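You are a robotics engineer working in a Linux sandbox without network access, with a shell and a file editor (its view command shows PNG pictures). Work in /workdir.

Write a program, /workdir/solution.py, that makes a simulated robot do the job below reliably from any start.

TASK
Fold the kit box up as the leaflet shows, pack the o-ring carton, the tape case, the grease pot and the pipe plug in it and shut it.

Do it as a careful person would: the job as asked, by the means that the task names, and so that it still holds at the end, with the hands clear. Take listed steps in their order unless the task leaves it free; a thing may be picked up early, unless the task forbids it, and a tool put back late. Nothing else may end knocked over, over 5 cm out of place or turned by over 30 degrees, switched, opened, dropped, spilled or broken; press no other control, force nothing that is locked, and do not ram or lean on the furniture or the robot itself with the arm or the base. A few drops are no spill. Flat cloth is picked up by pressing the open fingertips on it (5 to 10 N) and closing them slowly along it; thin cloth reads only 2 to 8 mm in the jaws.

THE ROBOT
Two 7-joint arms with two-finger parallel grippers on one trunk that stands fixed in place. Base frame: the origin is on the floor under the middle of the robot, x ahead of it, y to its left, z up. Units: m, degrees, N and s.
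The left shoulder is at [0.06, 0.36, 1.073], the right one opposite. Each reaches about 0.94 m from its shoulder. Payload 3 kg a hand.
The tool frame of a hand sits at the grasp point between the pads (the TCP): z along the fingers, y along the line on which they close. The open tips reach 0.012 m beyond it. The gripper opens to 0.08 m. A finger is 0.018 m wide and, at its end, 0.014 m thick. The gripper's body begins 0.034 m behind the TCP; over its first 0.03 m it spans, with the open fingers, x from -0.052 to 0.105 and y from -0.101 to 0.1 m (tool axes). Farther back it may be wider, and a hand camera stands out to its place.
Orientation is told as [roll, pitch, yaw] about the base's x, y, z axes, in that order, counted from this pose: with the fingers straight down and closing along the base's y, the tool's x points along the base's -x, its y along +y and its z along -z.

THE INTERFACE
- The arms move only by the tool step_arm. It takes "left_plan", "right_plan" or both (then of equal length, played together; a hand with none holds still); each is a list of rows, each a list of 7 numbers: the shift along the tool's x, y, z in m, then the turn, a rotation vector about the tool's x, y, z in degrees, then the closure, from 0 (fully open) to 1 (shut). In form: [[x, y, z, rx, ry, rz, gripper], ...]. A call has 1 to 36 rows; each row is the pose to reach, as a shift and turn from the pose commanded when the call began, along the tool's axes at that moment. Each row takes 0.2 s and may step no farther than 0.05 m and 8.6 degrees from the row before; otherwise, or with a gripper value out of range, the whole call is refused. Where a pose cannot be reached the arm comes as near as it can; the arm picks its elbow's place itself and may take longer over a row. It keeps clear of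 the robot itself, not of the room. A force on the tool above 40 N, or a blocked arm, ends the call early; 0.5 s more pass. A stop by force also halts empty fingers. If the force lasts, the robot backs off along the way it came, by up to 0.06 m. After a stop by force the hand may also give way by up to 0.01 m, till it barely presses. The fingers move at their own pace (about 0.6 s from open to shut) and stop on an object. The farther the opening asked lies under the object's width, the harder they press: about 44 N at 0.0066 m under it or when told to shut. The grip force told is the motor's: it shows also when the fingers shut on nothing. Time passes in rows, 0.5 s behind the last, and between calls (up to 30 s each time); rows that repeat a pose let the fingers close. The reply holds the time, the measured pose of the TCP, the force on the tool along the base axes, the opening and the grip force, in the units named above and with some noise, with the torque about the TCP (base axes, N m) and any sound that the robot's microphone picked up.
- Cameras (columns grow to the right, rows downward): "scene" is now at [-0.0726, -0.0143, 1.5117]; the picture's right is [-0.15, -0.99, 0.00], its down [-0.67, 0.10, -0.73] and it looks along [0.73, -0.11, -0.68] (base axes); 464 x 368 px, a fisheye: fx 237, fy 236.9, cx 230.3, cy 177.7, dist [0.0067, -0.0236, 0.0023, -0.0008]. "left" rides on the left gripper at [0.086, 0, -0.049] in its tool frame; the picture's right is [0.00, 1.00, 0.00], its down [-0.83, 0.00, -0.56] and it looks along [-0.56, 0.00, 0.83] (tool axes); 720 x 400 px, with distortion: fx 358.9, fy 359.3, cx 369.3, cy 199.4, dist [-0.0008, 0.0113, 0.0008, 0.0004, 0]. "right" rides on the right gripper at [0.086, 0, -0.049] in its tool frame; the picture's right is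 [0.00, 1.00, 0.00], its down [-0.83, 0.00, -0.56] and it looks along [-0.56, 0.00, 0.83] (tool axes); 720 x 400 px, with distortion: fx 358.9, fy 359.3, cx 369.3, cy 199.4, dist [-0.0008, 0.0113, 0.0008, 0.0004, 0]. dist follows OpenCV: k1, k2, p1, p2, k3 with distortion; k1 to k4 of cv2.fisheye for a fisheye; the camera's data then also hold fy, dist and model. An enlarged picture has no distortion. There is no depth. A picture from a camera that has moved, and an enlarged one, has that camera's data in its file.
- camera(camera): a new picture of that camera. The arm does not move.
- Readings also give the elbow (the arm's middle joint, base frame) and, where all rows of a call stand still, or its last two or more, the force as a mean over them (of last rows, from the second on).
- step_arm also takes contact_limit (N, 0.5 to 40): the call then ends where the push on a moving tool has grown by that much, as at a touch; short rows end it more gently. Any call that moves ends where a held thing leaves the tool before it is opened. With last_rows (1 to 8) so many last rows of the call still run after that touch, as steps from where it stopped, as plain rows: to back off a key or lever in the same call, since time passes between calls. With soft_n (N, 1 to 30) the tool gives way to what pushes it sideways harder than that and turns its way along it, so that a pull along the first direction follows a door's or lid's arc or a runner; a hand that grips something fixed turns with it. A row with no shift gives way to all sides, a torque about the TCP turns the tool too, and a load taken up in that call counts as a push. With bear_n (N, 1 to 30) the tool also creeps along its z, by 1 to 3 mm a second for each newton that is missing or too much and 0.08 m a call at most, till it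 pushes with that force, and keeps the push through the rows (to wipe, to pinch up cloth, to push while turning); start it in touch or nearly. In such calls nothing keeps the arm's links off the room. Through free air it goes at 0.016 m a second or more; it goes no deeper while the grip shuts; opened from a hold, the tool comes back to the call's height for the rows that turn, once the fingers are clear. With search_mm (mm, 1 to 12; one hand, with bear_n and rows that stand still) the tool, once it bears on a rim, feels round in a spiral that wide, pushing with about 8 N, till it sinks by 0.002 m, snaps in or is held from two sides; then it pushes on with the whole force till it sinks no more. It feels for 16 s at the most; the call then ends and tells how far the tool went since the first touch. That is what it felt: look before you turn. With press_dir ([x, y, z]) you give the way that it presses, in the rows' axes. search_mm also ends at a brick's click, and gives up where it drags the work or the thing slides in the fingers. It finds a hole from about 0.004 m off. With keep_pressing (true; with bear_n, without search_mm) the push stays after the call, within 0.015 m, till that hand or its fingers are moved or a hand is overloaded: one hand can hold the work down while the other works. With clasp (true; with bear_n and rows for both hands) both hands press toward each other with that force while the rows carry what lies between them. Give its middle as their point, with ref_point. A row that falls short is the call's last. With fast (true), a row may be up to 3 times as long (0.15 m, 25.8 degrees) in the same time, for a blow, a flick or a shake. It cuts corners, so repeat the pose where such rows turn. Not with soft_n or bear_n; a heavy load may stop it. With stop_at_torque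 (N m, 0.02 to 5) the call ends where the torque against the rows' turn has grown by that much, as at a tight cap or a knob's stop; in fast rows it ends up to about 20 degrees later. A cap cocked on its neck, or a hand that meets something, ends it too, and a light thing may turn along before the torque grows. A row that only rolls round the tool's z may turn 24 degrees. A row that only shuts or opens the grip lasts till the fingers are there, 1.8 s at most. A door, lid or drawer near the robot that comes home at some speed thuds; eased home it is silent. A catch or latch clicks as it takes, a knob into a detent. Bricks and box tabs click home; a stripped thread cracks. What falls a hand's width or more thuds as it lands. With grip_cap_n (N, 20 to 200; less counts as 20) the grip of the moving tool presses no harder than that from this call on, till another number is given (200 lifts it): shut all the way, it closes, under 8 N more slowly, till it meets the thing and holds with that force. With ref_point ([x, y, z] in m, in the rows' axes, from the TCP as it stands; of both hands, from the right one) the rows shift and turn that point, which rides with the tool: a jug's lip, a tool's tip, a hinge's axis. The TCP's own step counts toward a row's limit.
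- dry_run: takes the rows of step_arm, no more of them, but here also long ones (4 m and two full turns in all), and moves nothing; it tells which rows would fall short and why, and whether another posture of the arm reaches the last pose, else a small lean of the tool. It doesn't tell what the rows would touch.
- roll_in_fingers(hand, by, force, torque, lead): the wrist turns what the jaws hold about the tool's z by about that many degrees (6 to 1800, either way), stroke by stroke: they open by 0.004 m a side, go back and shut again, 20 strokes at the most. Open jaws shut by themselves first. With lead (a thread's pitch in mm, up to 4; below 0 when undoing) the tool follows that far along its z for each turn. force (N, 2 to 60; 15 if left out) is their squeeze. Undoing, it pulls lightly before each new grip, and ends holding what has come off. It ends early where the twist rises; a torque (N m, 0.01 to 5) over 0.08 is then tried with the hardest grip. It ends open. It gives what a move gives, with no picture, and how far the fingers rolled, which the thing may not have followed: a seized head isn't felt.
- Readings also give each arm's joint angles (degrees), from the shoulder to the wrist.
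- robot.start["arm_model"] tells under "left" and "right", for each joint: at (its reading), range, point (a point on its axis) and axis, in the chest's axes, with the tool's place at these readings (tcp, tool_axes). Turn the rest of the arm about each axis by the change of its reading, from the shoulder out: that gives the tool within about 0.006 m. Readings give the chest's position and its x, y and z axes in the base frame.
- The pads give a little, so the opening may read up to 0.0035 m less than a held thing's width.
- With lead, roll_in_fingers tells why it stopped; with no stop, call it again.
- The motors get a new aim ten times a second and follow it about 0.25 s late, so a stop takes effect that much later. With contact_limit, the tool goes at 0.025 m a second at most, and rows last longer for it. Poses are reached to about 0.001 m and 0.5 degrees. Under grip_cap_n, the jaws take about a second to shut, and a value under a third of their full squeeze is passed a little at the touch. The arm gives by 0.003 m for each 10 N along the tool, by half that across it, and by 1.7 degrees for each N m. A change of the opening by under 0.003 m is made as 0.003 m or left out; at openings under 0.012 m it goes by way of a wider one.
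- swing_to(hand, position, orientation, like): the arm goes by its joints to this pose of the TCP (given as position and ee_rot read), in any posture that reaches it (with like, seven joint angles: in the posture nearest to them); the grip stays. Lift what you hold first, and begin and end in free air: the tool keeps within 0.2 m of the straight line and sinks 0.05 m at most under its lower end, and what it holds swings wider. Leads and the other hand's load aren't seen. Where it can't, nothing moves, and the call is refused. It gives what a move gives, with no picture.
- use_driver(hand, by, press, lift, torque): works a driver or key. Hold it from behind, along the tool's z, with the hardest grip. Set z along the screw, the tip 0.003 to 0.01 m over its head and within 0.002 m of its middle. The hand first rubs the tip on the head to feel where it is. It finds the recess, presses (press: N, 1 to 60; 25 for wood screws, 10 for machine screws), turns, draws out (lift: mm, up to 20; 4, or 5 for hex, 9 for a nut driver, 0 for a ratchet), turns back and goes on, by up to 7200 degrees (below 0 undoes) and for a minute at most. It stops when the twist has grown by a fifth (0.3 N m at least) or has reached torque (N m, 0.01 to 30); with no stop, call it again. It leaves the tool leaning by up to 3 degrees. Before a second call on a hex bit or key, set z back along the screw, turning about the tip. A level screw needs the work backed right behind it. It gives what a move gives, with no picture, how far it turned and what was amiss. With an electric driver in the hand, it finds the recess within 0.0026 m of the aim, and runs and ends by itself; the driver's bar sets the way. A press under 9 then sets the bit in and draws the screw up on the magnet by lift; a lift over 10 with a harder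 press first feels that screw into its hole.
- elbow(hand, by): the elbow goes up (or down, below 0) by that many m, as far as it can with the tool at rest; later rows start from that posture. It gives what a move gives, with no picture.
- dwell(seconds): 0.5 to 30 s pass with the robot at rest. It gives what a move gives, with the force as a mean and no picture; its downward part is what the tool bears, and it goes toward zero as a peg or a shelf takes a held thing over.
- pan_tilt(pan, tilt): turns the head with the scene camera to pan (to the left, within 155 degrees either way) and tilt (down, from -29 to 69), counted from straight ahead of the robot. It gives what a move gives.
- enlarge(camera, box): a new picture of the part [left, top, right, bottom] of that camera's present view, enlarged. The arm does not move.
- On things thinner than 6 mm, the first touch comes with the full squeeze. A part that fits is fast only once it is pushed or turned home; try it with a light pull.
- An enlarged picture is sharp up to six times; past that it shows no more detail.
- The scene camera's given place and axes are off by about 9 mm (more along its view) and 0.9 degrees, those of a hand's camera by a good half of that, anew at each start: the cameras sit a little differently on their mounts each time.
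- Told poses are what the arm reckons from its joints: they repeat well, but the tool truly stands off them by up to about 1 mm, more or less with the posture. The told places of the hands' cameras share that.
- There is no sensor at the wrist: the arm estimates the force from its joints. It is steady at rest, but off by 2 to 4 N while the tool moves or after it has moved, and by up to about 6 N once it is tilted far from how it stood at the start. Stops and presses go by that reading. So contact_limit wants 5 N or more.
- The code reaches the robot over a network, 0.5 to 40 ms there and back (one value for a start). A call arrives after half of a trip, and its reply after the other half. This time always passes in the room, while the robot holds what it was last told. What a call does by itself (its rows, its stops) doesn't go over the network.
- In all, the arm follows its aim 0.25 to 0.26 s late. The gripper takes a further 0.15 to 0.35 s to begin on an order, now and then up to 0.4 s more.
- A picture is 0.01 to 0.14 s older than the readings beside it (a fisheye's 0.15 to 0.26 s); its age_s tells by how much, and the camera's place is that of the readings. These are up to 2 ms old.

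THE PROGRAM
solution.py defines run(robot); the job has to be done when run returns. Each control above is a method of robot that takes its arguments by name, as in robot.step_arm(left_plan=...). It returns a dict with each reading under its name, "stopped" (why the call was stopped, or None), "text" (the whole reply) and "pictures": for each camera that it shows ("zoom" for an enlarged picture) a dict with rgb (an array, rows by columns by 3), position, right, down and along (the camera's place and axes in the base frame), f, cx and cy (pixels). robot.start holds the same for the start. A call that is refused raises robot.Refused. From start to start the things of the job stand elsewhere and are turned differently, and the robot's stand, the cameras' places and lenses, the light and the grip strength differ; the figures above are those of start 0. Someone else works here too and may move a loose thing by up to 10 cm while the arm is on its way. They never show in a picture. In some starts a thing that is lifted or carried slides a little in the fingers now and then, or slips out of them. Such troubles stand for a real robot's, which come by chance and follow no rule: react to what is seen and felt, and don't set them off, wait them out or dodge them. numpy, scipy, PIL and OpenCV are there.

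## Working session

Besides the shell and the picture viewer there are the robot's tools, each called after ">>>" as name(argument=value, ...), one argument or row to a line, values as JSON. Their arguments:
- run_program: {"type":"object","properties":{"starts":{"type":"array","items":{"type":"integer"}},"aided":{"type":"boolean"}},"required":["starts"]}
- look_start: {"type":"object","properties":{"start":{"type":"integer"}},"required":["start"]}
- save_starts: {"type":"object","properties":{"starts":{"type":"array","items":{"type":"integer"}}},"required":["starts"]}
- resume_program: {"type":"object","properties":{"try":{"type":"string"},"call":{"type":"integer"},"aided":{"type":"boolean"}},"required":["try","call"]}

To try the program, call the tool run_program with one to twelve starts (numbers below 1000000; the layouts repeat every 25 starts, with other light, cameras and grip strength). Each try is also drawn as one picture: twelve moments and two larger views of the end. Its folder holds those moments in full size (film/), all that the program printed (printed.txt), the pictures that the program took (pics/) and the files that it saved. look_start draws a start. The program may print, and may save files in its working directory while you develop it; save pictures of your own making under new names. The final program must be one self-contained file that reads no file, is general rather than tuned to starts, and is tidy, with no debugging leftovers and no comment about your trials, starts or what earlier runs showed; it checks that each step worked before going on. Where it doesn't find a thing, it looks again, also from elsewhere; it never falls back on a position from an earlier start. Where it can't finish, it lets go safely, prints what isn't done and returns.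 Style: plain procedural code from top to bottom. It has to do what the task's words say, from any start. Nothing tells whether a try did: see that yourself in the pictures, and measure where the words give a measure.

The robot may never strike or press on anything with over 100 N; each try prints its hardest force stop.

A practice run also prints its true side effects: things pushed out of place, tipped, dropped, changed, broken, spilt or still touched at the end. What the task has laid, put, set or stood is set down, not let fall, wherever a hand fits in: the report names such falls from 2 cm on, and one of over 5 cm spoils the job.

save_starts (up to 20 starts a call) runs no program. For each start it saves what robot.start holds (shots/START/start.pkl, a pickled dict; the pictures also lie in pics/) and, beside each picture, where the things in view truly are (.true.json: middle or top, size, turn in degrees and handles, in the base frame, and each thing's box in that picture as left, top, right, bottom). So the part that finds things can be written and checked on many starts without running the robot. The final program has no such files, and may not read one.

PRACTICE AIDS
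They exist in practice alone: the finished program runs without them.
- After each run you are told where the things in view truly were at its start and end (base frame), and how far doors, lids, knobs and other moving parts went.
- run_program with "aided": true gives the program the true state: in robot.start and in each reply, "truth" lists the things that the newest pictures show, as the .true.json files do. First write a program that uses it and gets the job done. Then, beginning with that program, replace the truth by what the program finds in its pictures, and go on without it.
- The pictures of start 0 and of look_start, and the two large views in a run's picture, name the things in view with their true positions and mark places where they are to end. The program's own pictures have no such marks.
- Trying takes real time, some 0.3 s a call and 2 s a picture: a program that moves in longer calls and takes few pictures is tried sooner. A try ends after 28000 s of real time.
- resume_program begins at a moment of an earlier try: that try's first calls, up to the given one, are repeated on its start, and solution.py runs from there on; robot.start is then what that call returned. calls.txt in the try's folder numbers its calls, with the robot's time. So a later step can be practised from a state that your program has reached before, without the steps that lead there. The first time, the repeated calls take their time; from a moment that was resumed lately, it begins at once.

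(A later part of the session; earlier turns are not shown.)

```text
truly, at the start (base frame, m): kit box middle [0.643, -0.054, 0.761], turned 45.0 degrees; o-ring carton middle [0.888, -0.222, 0.775], turned -45.0 degrees; kit box inside top [0.641, -0.053, 0.763], turned 45.0 degrees; tape case middle [0.952, -0.289, 0.774], turned -45.0 degrees; grease pot middle [0.829, -0.282, 0.775], turned -45.0 degrees; pipe plug middle [0.895, -0.347, 0.775], turned -30.0 degrees; kit box lid middle [0.504, 0.084, 0.761], turned to -0.0 degrees (shut 90.0, open 0.0); kit box left lid wing middle [0.431, 0.015, 0.761], turned to 0.0 degrees (shut 90.0, open 0.0); kit box lid flap middle [0.439, 0.149, 0.761], turned to 0.0 degrees (shut 90.0, open 0.0); kit box back wall middle [0.571, 0.017, 0.761], turned to 0.0 degrees (shut 90.0, open 0.0); kit box left back ear middle [0.494, -0.062, 0.761], turned to -0.0 degrees (shut 90.0, open 0.0); kit box right lid wing middle [0.572, 0.157, 0.761], turned to 0.0 degrees (shut 90.0, open 0.0); kit box right back ear middle [0.65, 0.095, 0.761], turned to -0.0 degrees (shut 90.0, open 0.0); kit box left front ear middle [0.637, -0.205, 0.761], turned to 0.0 degrees (shut 90.0, open 0.0); kit box left side middle [0.564, -0.133, 0.761], turned to -0.0 degrees (shut 90.0, open 0.0); kit box right side middle [0.721, 0.024, 0.761], turned to -0.0 degrees (shut 90.0, open 0.0)
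truly, at the end (base frame, m): kit box middle [0.62, -0.065, 0.761], turned 46.0 degrees; kit box wall top middle [0.673, -0.116, 0.81], turned to 88.4 degrees (shut 90.0, open 0.0); kit box front wall middle [0.675, -0.119, 0.786], turned to 89.4 degrees (shut 90.0, open 0.0); kit box lid flap middle [0.667, -0.11, 0.789], turned to 86.7 degrees (shut 90.0, open 0.0); kit box lid middle [0.615, -0.06, 0.809], turned to 93.0 degrees (shut 90.0, open 0.0); kit box back wall middle [0.564, -0.011, 0.786], turned to 87.4 degrees (shut 90.0, open 0.0); kit box left lid wing middle [0.561, -0.12, 0.791], turned to 96.2 degrees (shut 90.0, open 0.0); kit box right lid wing middle [0.673, -0.004, 0.791], turned to 94.1 degrees (shut 90.0, open 0.0); kit box left side middle [0.56, -0.127, 0.786], turned to 90.0 degrees (shut 90.0, open 0.0); kit box right side middle [0.68, -0.003, 0.786], turned to 89.6 degrees (shut 90.0, open 0.0); green goods tray middle [0.89, -0.284, 0.766], turned -45.0 degrees; blue parts tray middle [0.948, -0.077, 0.77], turned -43.0 degrees; outlet tailpiece middle [0.753, 0.154, 0.791], turned -159.0 degrees; outlet union nut middle [0.746, 0.172, 0.791], turned 21.0 degrees; clear check valve middle [0.724, 0.229, 0.791], turned 21.0 degrees; inlet union nut middle [0.702, 0.286, 0.791], turned -159.0 degrees
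truly, parts that move: kit box lid turns from 90 (shut) to 0 (open) degrees: -0 at the start, -0 to 93 on the way, 93 at the end; kit box left lid wing turns from 90 (shut) to 0 (open) degrees: 0 at the start, 0 to 165.3 on the way, 96.2 at the end; kit box lid flap turns from 90 (shut) to 0 (open) degrees: 0 at the start, 0 to 99.6 on the way, 86.7 at the end; kit box back wall turns from 90 (shut) to 0 (open) degrees: 0 at the start, -0.4 to 90.5 on the way, 87.4 at the end; kit box left back ear turns from 90 (shut) to 0 (open) degrees: -0 at the start, -32.2 to 90.2 on the way, 89.4 at the end; kit box right lid wing turns from 90 (shut) to 0 (open) degrees: 0 at the start, 0 to 164.8 on the way, 94.1 at the end; kit box right back ear turns from 90 (shut) to 0 (open) degrees: -0 at the start, -28.8 to 89.4 on the way, 89.4 at the end; kit box left front ear turns from 90 (shut) to 0 (open) degrees: 0 at the start, -32.3 to 90 on the way, 89.6 at the end
The box is folded, packed and shut.

start 455: the program ran to its end; ended at 410 s after 181 calls; force stops 1, the hardest at 40 N; side effects: none; picture: runs/074_start455/film.png
truly, at the start (base frame, m): kit box middle [0.543, -0.096, 0.761], turned 56.0 degrees; o-ring carton middle [0.826, -0.318, 0.775], turned -45.0 degrees; kit box inside top [0.541, -0.095, 0.763], turned 56.0 degrees; tape case middle [0.891, -0.385, 0.774], turned -45.0 degrees; grease pot middle [0.767, -0.378, 0.775], turned -45.0 degrees; pipe plug middle [0.833, -0.444, 0.775], turned -30.0 degrees; outlet union nut middle [0.711, 0.066, 0.791], turned 21.0 degrees; outlet tailpiece middle [0.717, 0.048, 0.791], turned -159.0 degrees; clear check valve middle [0.689, 0.123, 0.791], turned 21.0 degrees; kit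 box left side middle [0.48, -0.188, 0.761], turned to -0.0 degrees (shut 90.0, open 0.0); inlet union nut middle [0.667, 0.18, 0.791], turned -159.0 degrees; kit box left front ear middle [0.565, -0.245, 0.761], turned to 0.0 degrees (shut 90.0, open 0.0); kit box right side middle [0.605, -0.005, 0.761], turned to -0.0 degrees (shut 90.0, open 0.0); inlet tailpiece middle [0.66, 0.197, 0.791], turned 21.0 degrees; kit box left back ear middle [0.398, -0.131, 0.761], turned to -0.0 degrees (shut 90.0, open 0.0); kit box right front ear middle [0.69, -0.063, 0.761], turned to 0.0 degrees (shut 90.0, open 0.0)
truly, at the end (base frame, m): kit box middle [0.59, -0.175, 0.761], turned 45.0 degrees; kit box wall top middle [0.642, -0.227, 0.81], turned to 89.8 degrees (shut 90.0, open 0.0); kit box front wall middle [0.644, -0.229, 0.786], turned to 89.4 degrees (shut 90.0, open 0.0); kit box lid flap middle [0.636, -0.221, 0.793], turned to 87.9 degrees (shut 90.0, open 0.0); kit box back wall middle [0.535, -0.119, 0.786], turned to 87.3 degrees (shut 90.0, open 0.0); kit box lid middle [0.585, -0.17, 0.811], turned to 91.6 degrees (shut 90.0, open 0.0); kit box left lid wing middle [0.53, -0.228, 0.793], turned to 95.4 degrees (shut 90.0, open 0.0); kit box right lid wing middle [0.644, -0.115, 0.793], turned to 95.4 degrees (shut 90.0, open 0.0); kit box left side middle [0.529, -0.235, 0.786], turned to 90.2 degrees (shut 90.0, open 0.0); kit box right side middle [0.652, -0.114, 0.786], turned to 89.6 degrees (shut 90.0, open 0.0); green goods tray middle [0.829, -0.38, 0.766], turned -45.0 degrees; blue parts tray middle [0.912, -0.183, 0.77], turned -43.0 degrees; outlet tailpiece middle [0.717, 0.048, 0.791], turned -159.0 degrees; outlet union nut middle [0.711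, 0.066, 0.791], turned 21.0 degrees; clear check valve middle [0.689, 0.123, 0.791], turned 21.0 degrees; inlet union nut middle [0.667, 0.18, 0.791], turned -159.0 degrees
truly, parts that move: kit box left side turns from 90 (shut) to 0 (open) degrees: -0 at the start, -0 to 149.2 on the way, 90.2 at the end; kit box left front ear turns from 90 (shut) to 0 (open) degrees: 0 at the start, -33.4 to 89.6 on the way, 89.6 at the end; kit box right side turns from 90 (shut) to 0 (open) degrees: -0 at the start, -0 to 144.9 on the way, 89.6 at the end; kit box left back ear turns from 90 (shut) to 0 (open) degrees: -0 at the start, -33.3 to 90.1 on the way, 89.4 at the end; kit box right front ear turns from 90 (shut) to 0 (open) degrees: 0 at the start, -31.8 to 89.6 on the way, 89.6 at the end; kit box lid turns from 90 (shut) to 0 (open) degrees: -0 at the start, -0 to 92.1 on the way, 91.6 at the end; kit box front wall turns from 90 (shut) to 0 (open) degrees: 0 at the start, 0 to 89.9 on the way, 89.4 at the end; kit box wall top turns from 90 (shut) to 0 (open) degrees: 0 at the start, 0 to 97.1 on the way, 89.8 at the end
The box is folded, packed and shut.

start 456: the program ran to its end; ended at 386 s after 167 calls; force stops 0; side effects: none; picture: runs/074_start456/film.png
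truly, at the start (base frame, m): kit box middle [0.605, -0.089, 0.761], turned 50.0 degrees; o-ring carton middle [0.85, -0.279, 0.775], turned -43.0 degrees; kit box inside top [0.604, -0.087, 0.763], turned 50.0 degrees; tape case middle [0.917, -0.344, 0.774], turned -43.0 degrees; grease pot middle [0.793, -0.341, 0.775], turned -43.0 degrees; pipe plug middle [0.861, -0.404, 0.775], turned -28.0 degrees; kit box lid middle [0.454, 0.037, 0.761], turned to -0.0 degrees (shut 90.0, open 0.0); kit box back wall middle [0.528, -0.024, 0.761], turned to 0.0 degrees (shut 90.0, open 0.0); kit box left lid wing middle [0.388, -0.038, 0.761], turned to 0.0 degrees (shut 90.0, open 0.0); kit box right lid wing middle [0.516, 0.116, 0.761], turned to 0.0 degrees (shut 90.0, open 0.0); kit box left back ear middle [0.458, -0.109, 0.761], turned to -0.0 degrees (shut 90.0, open 0.0); kit box right back ear middle [0.599, 0.06, 0.761], turned to -0.0 degrees (shut 90.0, open 0.0); kit box lid flap middle [0.384, 0.095, 0.761], turned to 0.0 degrees (shut 90.0, open 0.0); kit box left side middle [0.534, -0.174, 0.761], turned to -0.0 degrees (shut 90.0, open 0.0); kit box right side middle [0.676, -0.003, 0.761], turned to -0.0 degrees (shut 90.0, open 0.0); kit box left front ear middle [0.613, -0.239, 0.761], turned to 0.0 degrees (shut 90.0, open 0.0)
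truly, at the end (base frame, m): kit box middle [0.617, -0.143, 0.761], turned 45.0 degrees; kit box wall top middle [0.668, -0.195, 0.81], turned to 89.2 degrees (shut 90.0, open 0.0); kit box front wall middle [0.671, -0.197, 0.786], turned to 89.4 degrees (shut 90.0, open 0.0); kit box lid flap middle [0.663, -0.189, 0.791], turned to 87.3 degrees (shut 90.0, open 0.0); kit box lid middle [0.612, -0.138, 0.81], turned to 92.3 degrees (shut 90.0, open 0.0); kit box back wall middle [0.562, -0.088, 0.786], turned to 87.4 degrees (shut 90.0, open 0.0); kit box left lid wing middle [0.557, -0.196, 0.792], turned to 95.5 degrees (shut 90.0, open 0.0); kit box left side middle [0.555, -0.204, 0.786], turned to 89.9 degrees (shut 90.0, open 0.0); kit box right lid wing middle [0.671, -0.083, 0.792], turned to 94.2 degrees (shut 90.0, open 0.0); kit box right side middle [0.678, -0.082, 0.786], turned to 89.5 degrees (shut 90.0, open 0.0); green goods tray middle [0.855, -0.341, 0.766], turned -43.0 degrees; blue parts tray middle [0.948, -0.148, 0.77], turned -43.0 degrees; outlet tailpiece middle [0.753, 0.084, 0.791], turned -159.0 degrees; outlet union nut middle [0.746, 0.101, 0.791], turned 21.0 degrees; clear check valve middle [0.724, 0.158, 0.791], turned 21.0 degrees; inlet union nut middle [0.702, 0.215, 0.791], turned -159.0 degrees
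truly, parts that move: kit box lid turns from 90 (shut) to 0 (open) degrees: -0 at the start, -0.2 to 92.3 on the way, 92.3 at the end; kit box back wall turns from 90 (shut) to 0 (open) degrees: 0 at the start, -0.4 to 90.5 on the way, 87.4 at the end; kit box left lid wing turns from 90 (shut) to 0 (open) degrees: 0 at the start, 0 to 163.3 on the way, 95.5 at the end; kit box right lid wing turns from 90 (shut) to 0 (open) degrees: 0 at the start, 0 to 164.2 on the way, 94.2 at the end; kit box left back ear turns from 90 (shut) to 0 (open) degrees: -0 at the start, -30.1 to 90.1 on the way, 89.4 at the end; kit box right back ear turns from 90 (shut) to 0 (open) degrees: -0 at the start, -29 to 89.4 on the way, 89.4 at the end; kit box lid flap turns from 90 (shut) to 0 (open) degrees: 0 at the start, 0 to 101.5 on the way, 87.3 at the end; kit box left side turns from 90 (shut) to 0 (open) degrees: -0 at the start, -0 to 148.1 on the way, 89.9 at the end
The box is folded, packed and shut.

start 457: the program ran to its end; ended at 413 s after 189 calls; force stops 0; side effects: none; picture: runs/074_start457/film.png
truly, at the start (base frame, m): kit box middle [0.549, -0.148, 0.761], turned 50.0 degrees; o-ring carton middle [0.792, -0.369, 0.775], turned -47.0 degrees; kit box inside top [0.548, -0.147, 0.763], turned 50.0 degrees; tape case middle [0.854, -0.438, 0.774], turned -47.0 degrees; grease pot middle [0.731, -0.426, 0.775], turned -47.0 degrees; pipe plug middle [0.794, -0.494, 0.775], turned -32.0 degrees; clear check valve middle [0.653, 0.087, 0.791], turned 21.0 degrees; outlet union nut middle [0.675, 0.03, 0.791], turned 21.0 degrees; outlet tailpiece middle [0.682, 0.013, 0.791], turned -159.0 degrees; inlet union nut middle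 [0.631, 0.144, 0.791], turned -159.0 degrees; inlet tailpiece middle [0.625, 0.162, 0.791], turned 21.0 degrees; kit box right back ear middle [0.543, 0.001, 0.761], turned to -0.0 degrees (shut 90.0, open 0.0); kit box right side middle [0.62, -0.063, 0.761], turned to -0.0 degrees (shut 90.0, open 0.0); kit box right lid wing middle [0.46, 0.057, 0.761], turned to 0.0 degrees (shut 90.0, open 0.0); kit box back wall middle [0.472, -0.083, 0.761], turned to 0.0 degrees (shut 90.0, open 0.0); kit box right front ear middle [0.699, -0.128, 0.761], turned to 0.0 degrees (shut 90.0, open 0.0)
truly, at the end (base frame, m): kit box middle [0.545, -0.206, 0.761], turned 45.0 degrees; kit box wall top middle [0.597, -0.258, 0.81], turned to 89.1 degrees (shut 90.0, open 0.0); kit box front wall middle [0.599, -0.261, 0.786], turned to 89.4 degrees (shut 90.0, open 0.0); kit box lid flap middle [0.591, -0.252, 0.791], turned to 87.5 degrees (shut 90.0, open 0.0); kit box back wall middle [0.49, -0.151, 0.786], turned to 87.3 degrees (shut 90.0, open 0.0); kit box lid middle [0.54, -0.201, 0.81], turned to 92.0 degrees (shut 90.0, open 0.0); kit box left lid wing middle [0.486, -0.26, 0.792], turned to 96.3 degrees (shut 90.0, open 0.0); kit box right lid wing middle [0.599, -0.147, 0.792], turned to 95.8 degrees (shut 90.0, open 0.0); kit box left side middle [0.484, -0.268, 0.786], turned to 90.0 degrees (shut 90.0, open 0.0); kit box right side middle [0.606, -0.145, 0.786], turned to 89.5 degrees (shut 90.0, open 0.0); green goods tray middle [0.792, -0.43, 0.766], turned -47.0 degrees; blue parts tray middle [0.877, -0.219, 0.77], turned -43.0 degrees; outlet tailpiece middle [0.682, 0.013, 0.791], turned -159.0 degrees; outlet union nut middle [0.675, 0.03, 0.791], turned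 21.0 degrees; clear check valve middle [0.653, 0.087, 0.791], turned 21.0 degrees; inlet union nut middle [0.631, 0.144, 0.791], turned -159.0 degrees
truly, parts that move: kit box right back ear turns from 90 (shut) to 0 (open) degrees: -0 at the start, -29.1 to 89.4 on the way, 89.4 at the end; kit box right side turns from 90 (shut) to 0 (open) degrees: -0 at the start, -0 to 144.3 on the way, 89.5 at the end; kit box right lid wing turns from 90 (shut) to 0 (open) degrees: 0 at the start, 0 to 165 on the way, 95.8 at the end; kit box back wall turns from 90 (shut) to 0 (open) degrees: 0 at the start, -0.8 to 90.5 on the way, 87.3 at the end; kit box right front ear turns from 90 (shut) to 0 (open) degrees: 0 at the start, -31.5 to 90 on the way, 89.6 at the end; kit box lid turns from 90 (shut) to 0 (open) degrees: -0 at the start, -0.2 to 92.1 on the way, 92 at the end; kit box front wall turns from 90 (shut) to 0 (open) degrees: 0 at the start, 0 to 90.5 on the way, 89.4 at the end; kit box wall top turns from 90 (shut) to 0 (open) degrees: 0 at the start, 0 to 97.8 on the way, 89.1 at the end
The box is folded, packed and shut.

start 458: the program ran to its end; ended at 434 s after 186 calls; force stops 0; side effects: none; picture: runs/074_start458/film.png
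truly, at the start (base frame, m): kit box middle [0.641, 0.016, 0.761], turned 26.0 degrees; o-ring carton middle [0.853, -0.231, 0.775], turned -34.0 degrees; kit box inside top [0.64, 0.018, 0.763], turned 26.0 degrees; tape case middle [0.929, -0.285, 0.774], turned -34.0 degrees; grease pot middle [0.806, -0.301, 0.775], turned -34.0 degrees; pipe plug middle [0.883, -0.353, 0.775], turned -19.0 degrees; clear check valve middle [0.724, 0.229, 0.791], turned 21.0 degrees; kit box lid middle [0.556, 0.193, 0.761], turned to -0.0 degrees (shut 90.0, open 0.0); kit box back wall middle [0.597, 0.107, 0.761], turned to 0.0 degrees (shut 90.0, open 0.0); outlet union nut middle [0.746, 0.172, 0.791], turned 21.0 degrees; outlet tailpiece middle [0.753, 0.154, 0.791], turned -159.0 degrees; kit box right lid wing middle [0.645, 0.24, 0.761], turned to 0.0 degrees (shut 90.0, open 0.0); inlet union nut middle [0.702, 0.286, 0.791], turned -159.0 degrees; kit box right back ear middle [0.697, 0.155, 0.761], turned to -0.0 degrees (shut 90.0, open 0.0); inlet tailpiece middle [0.695, 0.303, 0.791], turned 21.0 degrees; kit box left lid wing middle [0.464, 0.152, 0.761], turned to 0.0 degrees (shut 90.0, open 0.0)
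truly, at the end (base frame, m): kit box middle [0.615, -0.062, 0.761], turned 45.0 degrees; kit box wall top middle [0.667, -0.114, 0.81], turned to 89.0 degrees (shut 90.0, open 0.0); kit box front wall middle [0.669, -0.117, 0.786], turned to 89.4 degrees (shut 90.0, open 0.0); kit box lid flap middle [0.661, -0.109, 0.792], turned to 87.6 degrees (shut 90.0, open 0.0); kit box back wall middle [0.56, -0.007, 0.786], turned to 87.3 degrees (shut 90.0, open 0.0); kit box lid middle [0.61, -0.057, 0.81], turned to 91.9 degrees (shut 90.0, open 0.0); kit box left lid wing middle [0.555, -0.116, 0.792], turned to 95.7 degrees (shut 90.0, open 0.0); kit box right lid wing middle [0.669, -0.003, 0.792], turned to 94.0 degrees (shut 90.0, open 0.0); kit box left side middle [0.554, -0.124, 0.786], turned to 90.0 degrees (shut 90.0, open 0.0); kit box right side middle [0.676, -0.001, 0.786], turned to 89.5 degrees (shut 90.0, open 0.0); green goods tray middle [0.867, -0.291, 0.766], turned -34.0 degrees; blue parts tray middle [0.948, -0.077, 0.77], turned -43.0 degrees; outlet tailpiece middle [0.753, 0.154, 0.791], turned -159.0 degrees; outlet union nut middle [0.746, 0.172, 0.791], turned 21.0 degrees; clear check valve middle [0.724, 0.229, 0.791], turned 21.0 degrees; inlet union nut middle [0.702, 0.286, 0.791], turned -159.0 degrees
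truly, parts that move: kit box lid turns from 90 (shut) to 0 (open) degrees: -0 at the start, -0 to 92.1 on the way, 91.9 at the end; kit box back wall turns from 90 (shut) to 0 (open) degrees: 0 at the start, -0.3 to 90.5 on the way, 87.3 at the end; kit box right lid wing turns from 90 (shut) to 0 (open) degrees: 0 at the start, 0 to 164.1 on the way, 94 at the end; kit box right back ear turns from 90 (shut) to 0 (open) degrees: -0 at the start, -29.3 to 89.4 on the way, 89.4 at the end; kit box left lid wing turns from 90 (shut) to 0 (open) degrees: 0 at the start, 0 to 165 on the way, 95.7 at the end; kit box front wall turns from 90 (shut) to 0 (open) degrees: 0 at the start, 0 to 90.5 on the way, 89.4 at the end; kit box wall top turns from 90 (shut) to 0 (open) degrees: 0 at the start, 0 to 97.8 on the way, 89 at the end; kit box inner wall turns from 90 (shut) to 0 (open) degrees: 0 at the start, 0 to 108.5 on the way, 90.2 at the end
The box is folded, packed and shut.

start 459: the program ran to its end; ended at 390 s after 167 calls; force stops 0; side effects: none; picture: runs/074_start459/film.png
truly, at the start (base frame, m): kit box middle [0.64, -0.038, 0.761], turned 38.0 degrees; o-ring carton middle [0.843, -0.212, 0.775], turned -42.0 degrees; kit box inside top [0.639, -0.036, 0.763], turned 38.0 degrees; tape case middle [0.912, -0.275, 0.774], turned -42.0 degrees; grease pot middle [0.788, -0.275, 0.775], turned -42.0 degrees; pipe plug middle [0.857, -0.336, 0.775], turned -27.0 degrees; kit box left lid wing middle [0.438, 0.057, 0.761], turned to 0.0 degrees (shut 90.0, open 0.0); kit box lid middle [0.519, 0.117, 0.761], turned to -0.0 degrees (shut 90.0, open 0.0); kit box back wall middle [0.578, 0.042, 0.761], turned to 0.0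 degrees (shut 90.0, open 0.0); kit box left back ear middle [0.491, -0.027, 0.761], turned to -0.0 degrees (shut 90.0, open 0.0); kit box lid flap middle [0.463, 0.188, 0.761], turned to 0.0 degrees (shut 90.0, open 0.0); kit box right lid wing middle [0.596, 0.181, 0.761], turned to 0.0 degrees (shut 90.0, open 0.0); kit box right back ear middle [0.665, 0.109, 0.761], turned to -0.0 degrees (shut 90.0, open 0.0); kit box left side middle [0.553, -0.106, 0.761], turned to -0.0 degrees (shut 90.0, open 0.0); kit box right side middle [0.727, 0.031, 0.761], turned to -0.0 degrees (shut 90.0, open 0.0); outlet union nut middle [0.746, 0.172, 0.791], turned 21.0 degrees
truly, at the end (base frame, m): kit box middle [0.618, -0.064, 0.761], turned 45.0 degrees; kit box wall top middle [0.67, -0.116, 0.81], turned to 89.0 degrees (shut 90.0, open 0.0); kit box front wall middle [0.673, -0.118, 0.786], turned to 89.4 degrees (shut 90.0, open 0.0); kit box lid flap middle [0.664, -0.11, 0.792], turned to 87.7 degrees (shut 90.0, open 0.0); kit box back wall middle [0.563, -0.009, 0.786], turned to 87.3 degrees (shut 90.0, open 0.0); kit box lid middle [0.613, -0.059, 0.811], turned to 91.8 degrees (shut 90.0, open 0.0); kit box left lid wing middle [0.559, -0.118, 0.792], turned to 95.4 degrees (shut 90.0, open 0.0); kit box left side middle [0.557, -0.125, 0.786], turned to 90.1 degrees (shut 90.0, open 0.0); kit box right lid wing middle [0.672, -0.004, 0.792], turned to 94.2 degrees (shut 90.0, open 0.0); kit box right side middle [0.679, -0.002, 0.786], turned to 89.5 degrees (shut 90.0, open 0.0); green goods tray middle [0.849, -0.273, 0.766], turned -42.0 degrees; blue parts tray middle [0.948, -0.077, 0.77], turned -43.0 degrees; outlet tailpiece middle [0.753, 0.154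, 0.791], turned -159.0 degrees; outlet union nut middle [0.746, 0.172, 0.791], turned 21.0 degrees; clear check valve middle [0.724, 0.229, 0.791], turned 21.0 degrees; inlet union nut middle [0.702, 0.286, 0.791], turned -159.0 degrees
truly, parts that move: kit box left lid wing turns from 90 (shut) to 0 (open) degrees: 0 at the start, 0 to 164.4 on the way, 95.4 at the end; kit box lid turns from 90 (shut) to 0 (open) degrees: -0 at the start, -0 to 92.1 on the way, 91.8 at the end; kit box back wall turns from 90 (shut) to 0 (open) degrees: 0 at the start, -0.4 to 90.5 on the way, 87.3 at the end; kit box left back ear turns from 90 (shut) to 0 (open) degrees: -0 at the start, -31 to 90.1 on the way, 89.4 at the end; kit box lid flap turns from 90 (shut) to 0 (open) degrees: 0 at the start, 0 to 96.7 on the way, 87.7 at the end; kit box right lid wing turns from 90 (shut) to 0 (open) degrees: 0 at the start, 0 to 164.3 on the way, 94.2 at the end; kit box right back ear turns from 90 (shut) to 0 (open) degrees: -0 at the start, -29.1 to 89.4 on the way, 89.4 at the end; kit box left side turns from 90 (shut) to 0 (open) degrees: -0 at the start, -0 to 148.6 on the way, 90.1 at the end
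The box is folded, packed and shut.
```

```bash
cd /workdir && ls runs/074_start452 && ls runs/074_start452/film && ls runs/074_start452/pics | wc -l && head -5 runs/074_start452/calls.txt && grep -niE "stop|force|slip|thud|left the" runs/074_start45[125]/calls.txt | cut -c1-260 | head -20; cp solution.py keep/solution_final_074.py
```

```text
calls.txt
film
film.png
pics
printed.txt
solution.py
00_0s.png
01_17s.png
02_38s.png
03_71s.png
04_107s.png
05_139s.png
06_177s.png
07_237s.png
08_297s.png
09_369s.png
10_434s.png
11_507s.png
180
1 0.0 s camera
2 0.1 s camera
3 0.1 s camera
4 5.2 s step_arm
5 5.2 s camera
```

View /workdir/runs/074_start452/film.png

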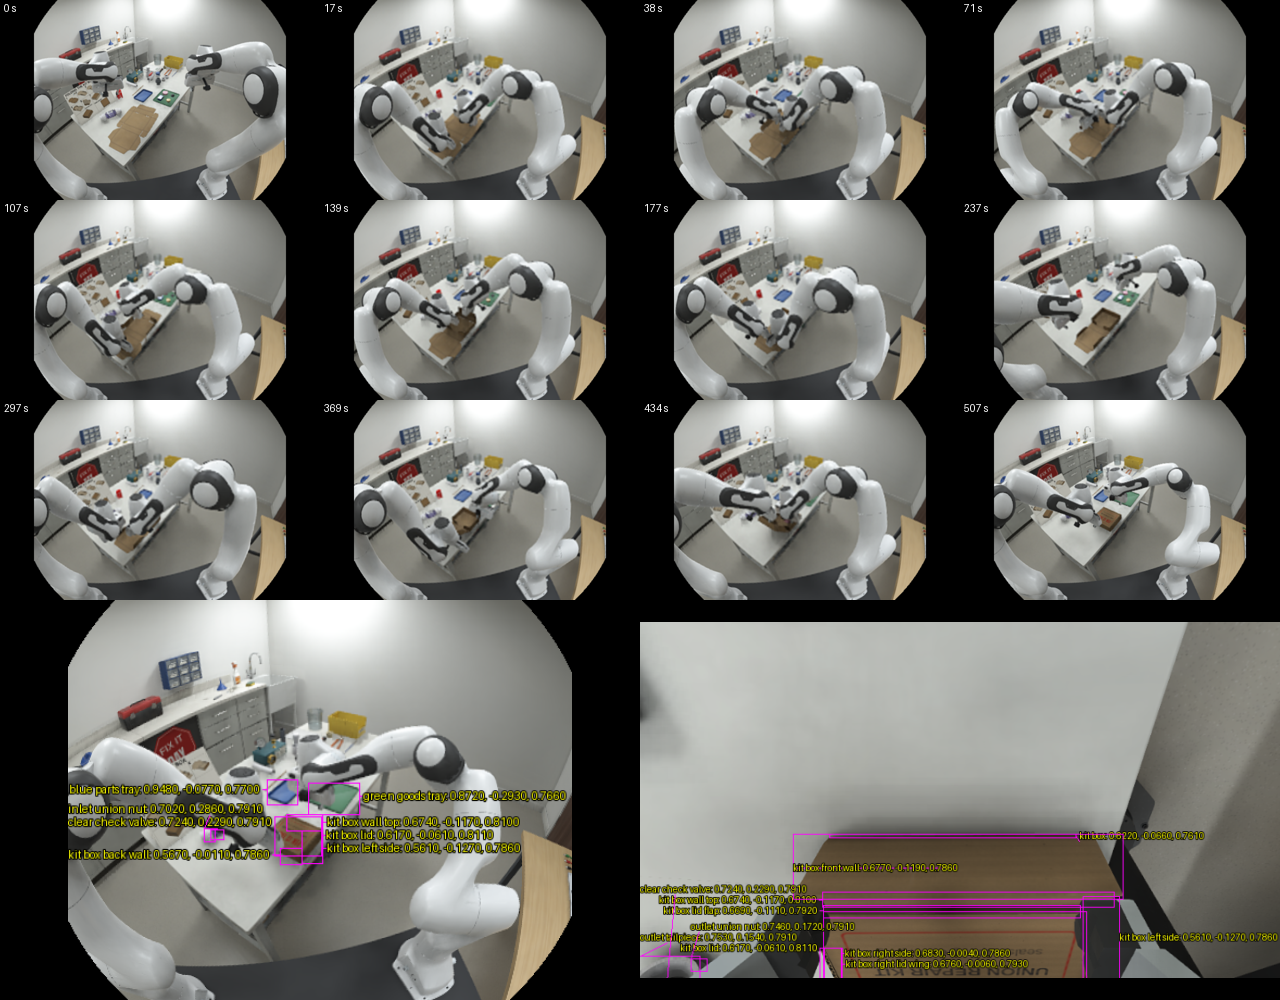

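```bash
cd /workdir && ls runs/074_start452/pics | tail -24 | tr '\n' ' '; echo; for s in 448 449 450 451 452 453 454 455 456 457 458 459; do echo "== $s: $(cat runs/074_start$s/printed.txt | tr '\n' ' ')"; grep -E "elbow|swing|dwell" runs/074_start$s/calls.txt | awk '{printf "%s@%s(%s) ", $4,$1,$2}'; echo; done; tail -32 runs/074_start448/calls.txt | tr '\n' ';'
```

```text
242_right.json 242_right.png 244_right.json 244_right.png 249_left.json 249_left.png 250_right.json 250_right.png 256_right.json 256_right.png 258_right.json 258_right.png 263_left.json 263_left.png 264_right.json 264_right.png 269_right.json 269_right.png 273_right.json 273_right.png 279_left.json 279_left.png 280_right.json 280_right.png 
== 448: The box is folded, packed and shut. 
elbow@49(132.2) elbow@160(367.9) 
== 449: The box is folded, packed and shut. 
elbow@49(128.1) elbow@164(366.5) 
== 450: The box is folded, packed and shut. 
elbow@49(127.1) elbow@160(366.9) 
== 451: The box is folded, packed and shut. 
elbow@49(130.1) elbow@164(364.2) 
== 452: The box is folded, packed and shut. 
elbow@49(126.9) elbow@95(242.7) elbow@96(243.4) elbow@109(266.1) elbow@110(266.9) elbow@123(289.1) swing_to@124(291.8) elbow@125(292.6) elbow@140(323.7) elbow@141(324.5) elbow@175(395.8) elbow@176(396.6) elbow@234(482.7) 
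== 453: The box is folded, packed and shut. 
elbow@49(126.8) elbow@147(343.9) elbow@148(344.7) elbow@180(392.4) 
== 454: The box is folded, packed and shut. 
elbow@45(121.5) elbow@156(357.3) 
== 455: The box is folded, packed and shut. 
elbow@49(126.1) elbow@95(241.6) elbow@96(242.4) elbow@174(386.7) 
== 456: The box is folded, packed and shut. 
elbow@45(120.9) elbow@160(360.2) 
== 457: The box is folded, packed and shut. 
elbow@49(126.1) elbow@147(341.2) elbow@148(342.0) elbow@182(388.6) 
== 458: The box is folded, packed and shut. 
elbow@46(100.7) elbow@47(101.9) elbow@68(172.4) elbow@179(409.1) 
== 459: The box is folded, packed and shut. 
elbow@49(128.5) elbow@160(364.9) 
136 329.9 s step_arm;137 333.4 s step_arm;138 336.3 s step_arm;139 336.4 s camera;140 336.5 s camera;141 339.7 s step_arm;142 341.6 s step_arm;143 344.6 s step_arm;144 345.8 s step_arm;145 345.8 s camera;146 347.9 s step_arm;147 348.0 s camera;148 349.4 s step_arm;149 351.2 s step_arm;150 354.7 s step_arm;151 357.7 s step_arm;152 357.7 s camera;153 357.8 s camera;154 360.4 s step_arm;155 362.1 s step_arm;156 365.1 s step_arm;157 366.0 s step_arm;158 366.0 s camera;159 367.0 s step_arm;160 367.9 s elbow;161 367.9 s camera;162 375.1 s step_arm;163 381.3 s step_arm;164 388.2 s step_arm;165 392.0 s step_arm;166 392.0 s camera;167 392.1 s camera;
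```

```bash
cd /workdir && python3 - <<'PY'
import glob,cv2,numpy as np
tiles=[];ends=[]
for s in range(448,460):
    fs=sorted(glob.glob(f'runs/074_start{s}/pics/*_right.png'))
    for f,out in ((fs[-3],tiles),(fs[-1],ends)):
        im=cv2.resize(cv2.imread(f),(480,267),interpolation=cv2.INTER_AREA)
        cv2.putText(im,f'{s} {f.split("/")[-1][:3]}',(5,20),0,0.6,(0,0,255),2); out.append(im)
cv2.imwrite('m074_in.png',np.vstack([np.hstack(tiles[i:i+3]) for i in range(0,12,3)]))
ends=[]
for s in range(448,460):
    f=sorted(glob.glob(f'runs/074_start{s}/pics/*_left.png'))[-1]
    im=cv2.resize(cv2.imread(f),(480,267),interpolation=cv2.INTER_AREA)
    cv2.putText(im,f'{s} {f.split("/")[-1][:3]}',(5,20),0,0.6,(0,0,255),2); ends.append(im)
cv2.imwrite('m074_end.png',np.vstack([np.hstack(ends[i:i+3]) for i in range(0,12,3)]))
PY
```

```text
(no output)
```

View /workdir/m074_in.png

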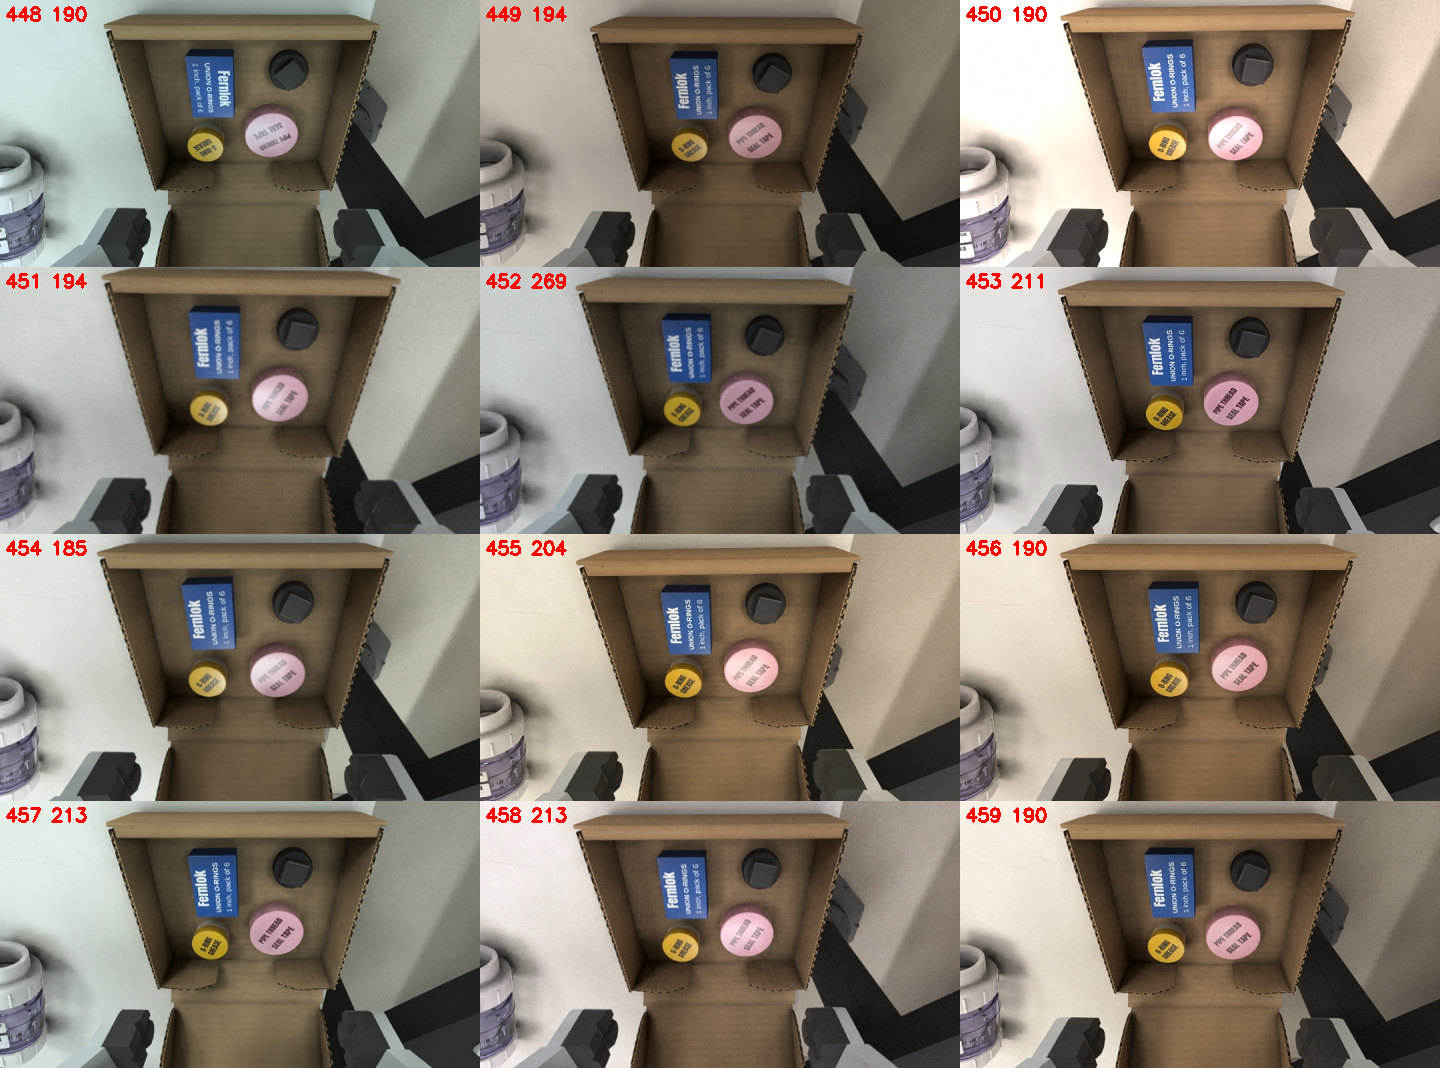

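View /workdir/m074_end.png

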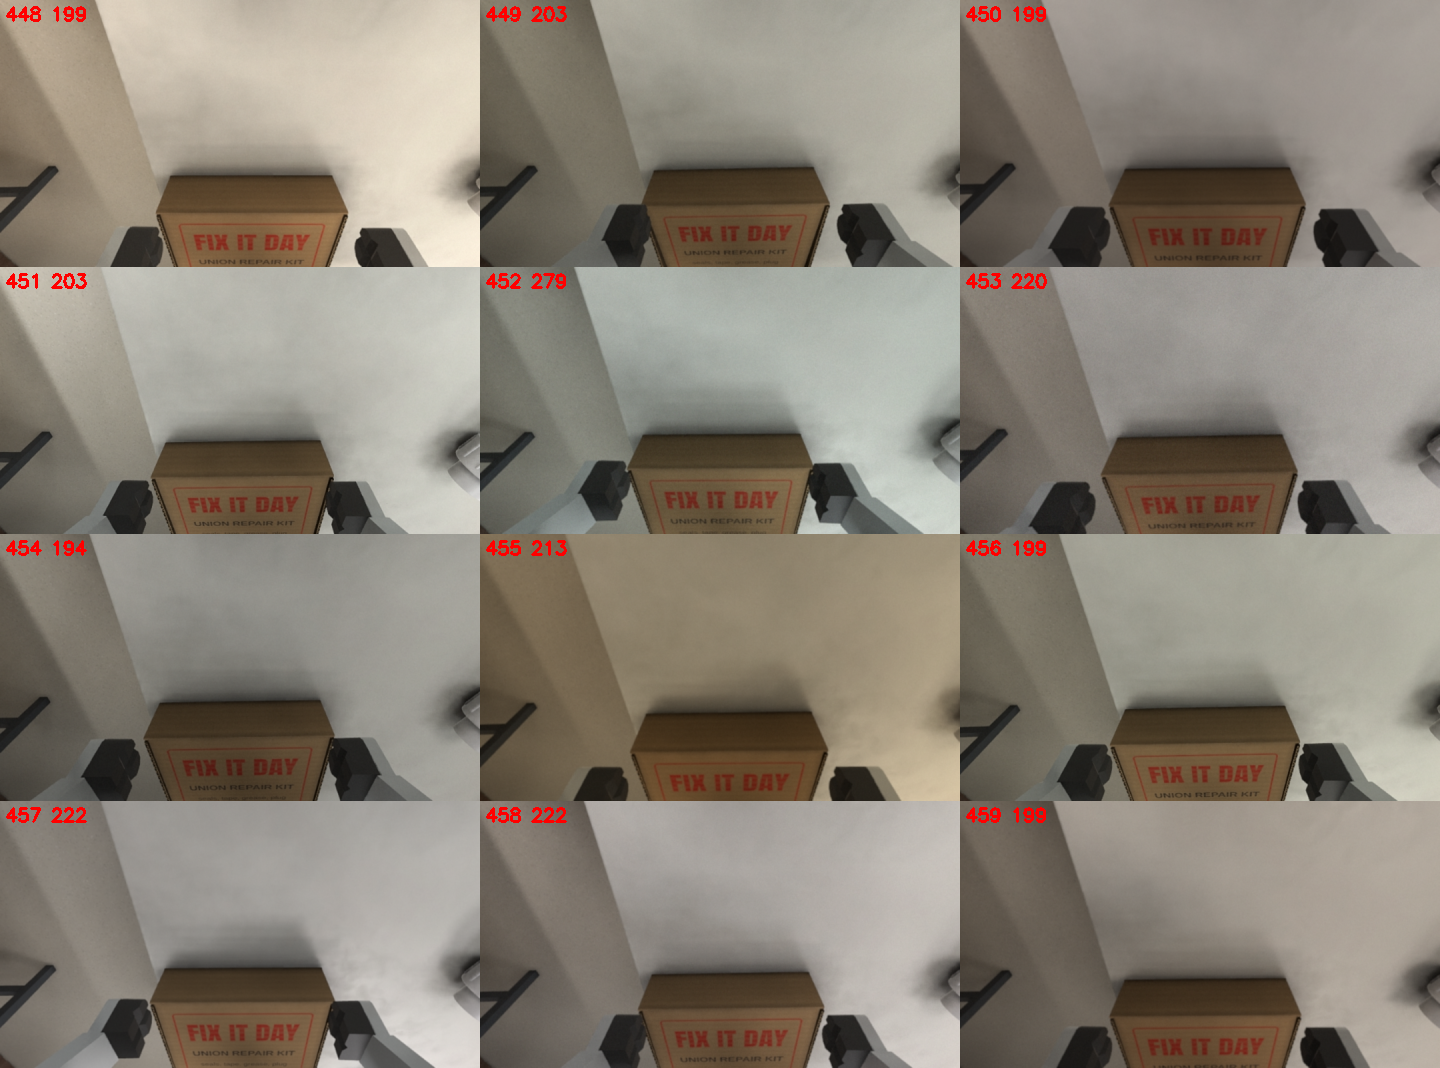

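```bash
cd /workdir && for p in "452 80 180" "453 128 160" "455 80 104" "457 128 162" "458 30 56" "451 50 76"; do set -- $p; echo "== $1"; sed -n "$2,$3p" runs/074_start$1/calls.txt | awk '{printf "%s:%s%s ", $1,$2,($4=="step_arm"?"m":($4=="camera"?"c":"_"$4))}'; echo; done; echo; ls runs/074_start452/pics/*.png | xargs -n1 basename | tr '\n' ' '; echo; ls runs/074_start453/pics/*.png | xargs -n1 basename | tail -36 | tr '\n' ' '; echo;  ls runs/074_start457/pics/*.png | xargs -n1 basename | tail -38 | tr '\n' ' '; cat runs/074_start452/pics/269_right.json | head -30
```

```text
== 452
80:208.3m 81:216.0m 82:221.7m 83:221.7c 84:221.7c 85:223.7m 86:223.7c 87:223.7c 88:226.9m 89:229.3m 90:232.2m 91:233.3m 92:236.5m 93:238.4m 94:241.8m 95:242.7_elbow 96:243.4_elbow 97:243.4c 98:243.5c 99:247.8m 100:247.8c 101:247.9c 102:251.0m 103:253.4m 104:256.3m 105:257.4m 106:260.7m 107:261.8m 108:265.2m 109:266.1_elbow 110:266.9_elbow 111:266.9c 112:266.9c 113:270.6m 114:270.6c 115:270.6c 116:273.8m 117:276.1m 118:279.0m 119:280.3m 120:283.6m 121:284.8m 122:288.3m 123:289.1_elbow 124:291.8_swing_to 125:292.6_elbow 126:292.6c 127:292.6c 128:296.9m 129:296.9c 130:297.0c 131:300.1m 132:307.9m 133:309.0m 134:309.0c 135:312.4m 136:314.2m 137:317.5m 138:319.3m 139:322.9m 140:323.7_elbow 141:324.5_elbow 142:324.5c 143:324.5c 144:328.1m 145:328.1c 146:328.1c 147:331.2m 148:339.0m 149:340.3m 150:340.3c 151:346.0m 152:346.0c 153:346.1c 154:350.4m 155:350.4c 156:350.5c 157:355.6m 158:360.8m 159:368.9m 160:376.6m 161:380.0m 162:380.1c 163:380.1c 164:382.7m 165:382.7c 166:384.3m 167:384.3c 168:385.8m 169:387.3m 170:390.2m 171:391.4m 172:392.7m 173:393.6m 174:395.0m 175:395.8_elbow 176:396.6_elbow 177:396.6c 178:396.6c 179:398.5m 180:398.5c 
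== 453
128:312.8m 129:315.6m 130:315.7c 131:315.7c 132:318.6m 133:320.1m 134:323.1m 135:324.5m 136:324.5c 137:326.6m 138:326.6c 139:328.0m 140:329.6m 141:334.5m 142:337.6m 143:338.7m 144:340.8m 145:341.8m 146:343.1m 147:343.9_elbow 148:344.7_elbow 149:344.8c 150:344.8c 151:347.6m 152:347.6c 153:349.2m 154:349.2c 155:351.5m 156:353.0m 157:356.8m 158:359.3m 159:359.3c 160:359.4c 
== 455
80:207.6m 81:215.3m 82:221.1m 83:221.1c 84:221.2c 85:223.1m 86:223.2c 87:223.2c 88:226.4m 89:228.7m 90:231.6m 91:232.8m 92:236.0m 93:237.3m 94:240.8m 95:241.6_elbow 96:242.4_elbow 97:242.5c 98:242.5c 99:246.1m 100:246.2c 101:246.2c 102:249.4m 103:257.1m 104:258.1m 
== 457
128:311.8m 129:314.5m 130:314.5c 131:314.6c 132:317.2m 133:318.8m 134:321.3m 135:322.2m 136:322.2c 137:324.5m 138:324.5c 139:325.9m 140:327.4m 141:332.4m 142:335.5m 143:336.6m 144:338.0m 145:338.9m 146:340.3m 147:341.2_elbow 148:342.0_elbow 149:342.0c 150:342.1c 151:344.0m 152:344.0c 153:345.2m 154:345.3c 155:346.9m 156:347.0c 157:348.5m 158:350.0m 159:353.7m 160:356.3m 161:356.3c 162:356.4c 
== 458
30:62.4m 31:63.7m 32:63.7c 33:63.7c 34:66.9m 35:74.6m 36:76.1m 37:83.8m 38:89.7m 39:89.7c 40:89.7c 41:92.5m 42:93.7m 43:95.2m 44:96.9m 45:99.9m 46:100.7_elbow 47:101.9_elbow 48:101.9c 49:102.0c 50:105.8m 51:105.8c 52:105.8c 53:109.0m 54:116.7m 55:118.5m 56:126.2m 
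== 451
50:130.1c 51:130.1c 52:134.3m 53:134.3c 54:134.4c 55:138.1m 56:141.8m 57:141.8c 58:141.9c 59:147.4m 60:152.1m 61:154.6m 62:157.9m 63:165.9m 64:166.0c 65:168.4m 66:168.4c 67:168.5c 68:171.6m 69:179.3m 70:180.9m 71:188.6m 72:194.3m 73:194.3c 74:194.4c 75:197.9m 76:197.9c 

000_left.png 000_right.png 000_scene.png 001_scene.png 002_left.png 003_right.png 006_left.png 007_right.png 009_right.png 012_left.png 013_right.png 017_left.png 018_right.png 022_left.png 023_right.png 025_left.png 026_right.png 036_left.png 037_right.png 041_left.png 042_right.png 051_left.png 052_right.png 054_left.png 055_right.png 066_left.png 067_right.png 070_left.png 071_right.png 075_left.png 076_right.png 084_right.png 086_left.png 087_right.png 095_left.png 096_right.png 098_left.png 099_right.png 107_left.png 108_right.png 110_left.png 111_right.png 122_left.png 123_right.png 125_left.png 126_right.png 138_left.png 139_right.png 141_left.png 142_right.png 154_left.png 155_right.png 158_left.png 159_right.png 163_left.png 172_left.png 173_right.png 175_left.png 176_right.png 181_left.png 183_left.png 184_right.png 187_left.png 188_right.png 195_left.png 196_right.png 198_right.png 200_right.png 211_left.png 212_right.png 214_right.png 216_right.png 221_left.png 222_right.png 228_right.png 230_right.png 235_left.png 236_right.png 242_right.png 244_right.png 249_left.png 250_right.png 256_right.png 258_right.png 263_left.png 264_right.png 269_right.png 273_right.png 279_left.png 280_right.png 
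107_right.png 109_left.png 110_right.png 115_left.png 117_left.png 118_right.png 120_left.png 121_right.png 129_left.png 130_right.png 133_right.png 135_right.png 140_left.png 141_right.png 147_right.png 149_right.png 151_right.png 153_right.png 159_left.png 160_right.png 165_right.png 167_right.png 179_left.png 180_right.png 183_right.png 185_right.png 190_left.png 191_right.png 197_right.png 199_right.png 204_left.png 205_right.png 211_right.png 214_right.png 220_left.png 221_right.png 
107_left.png 108_right.png 110_left.png 111_right.png 116_left.png 118_left.png 119_right.png 121_left.png 122_right.png 130_left.png 131_right.png 134_right.png 136_right.png 141_left.png 142_right.png 148_right.png 150_right.png 152_right.png 154_right.png 160_left.png 161_right.png 166_right.png 168_right.png 180_left.png 181_right.png 183_right.png 185_right.png 187_right.png 193_left.png 194_right.png 199_right.png 201_right.png 207_left.png 208_right.png 213_right.png 216_right.png 222_left.png 223_right.png {"position": [0.695, -0.1409, 0.9708], "right": [-0.7167, -0.6974, -0.0018], "down": [-0.5777, 0.5922, 0.5618], "along": [-0.3908, 0.4037, -0.8273], "f": 358.9, "cx": 369.3, "cy": 199.4, "fy": 359.3, "dist": [-0.0008, 0.0113, 0.0008, 0.0004, 0], "model": "radial", "age_s": 0.042}
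```

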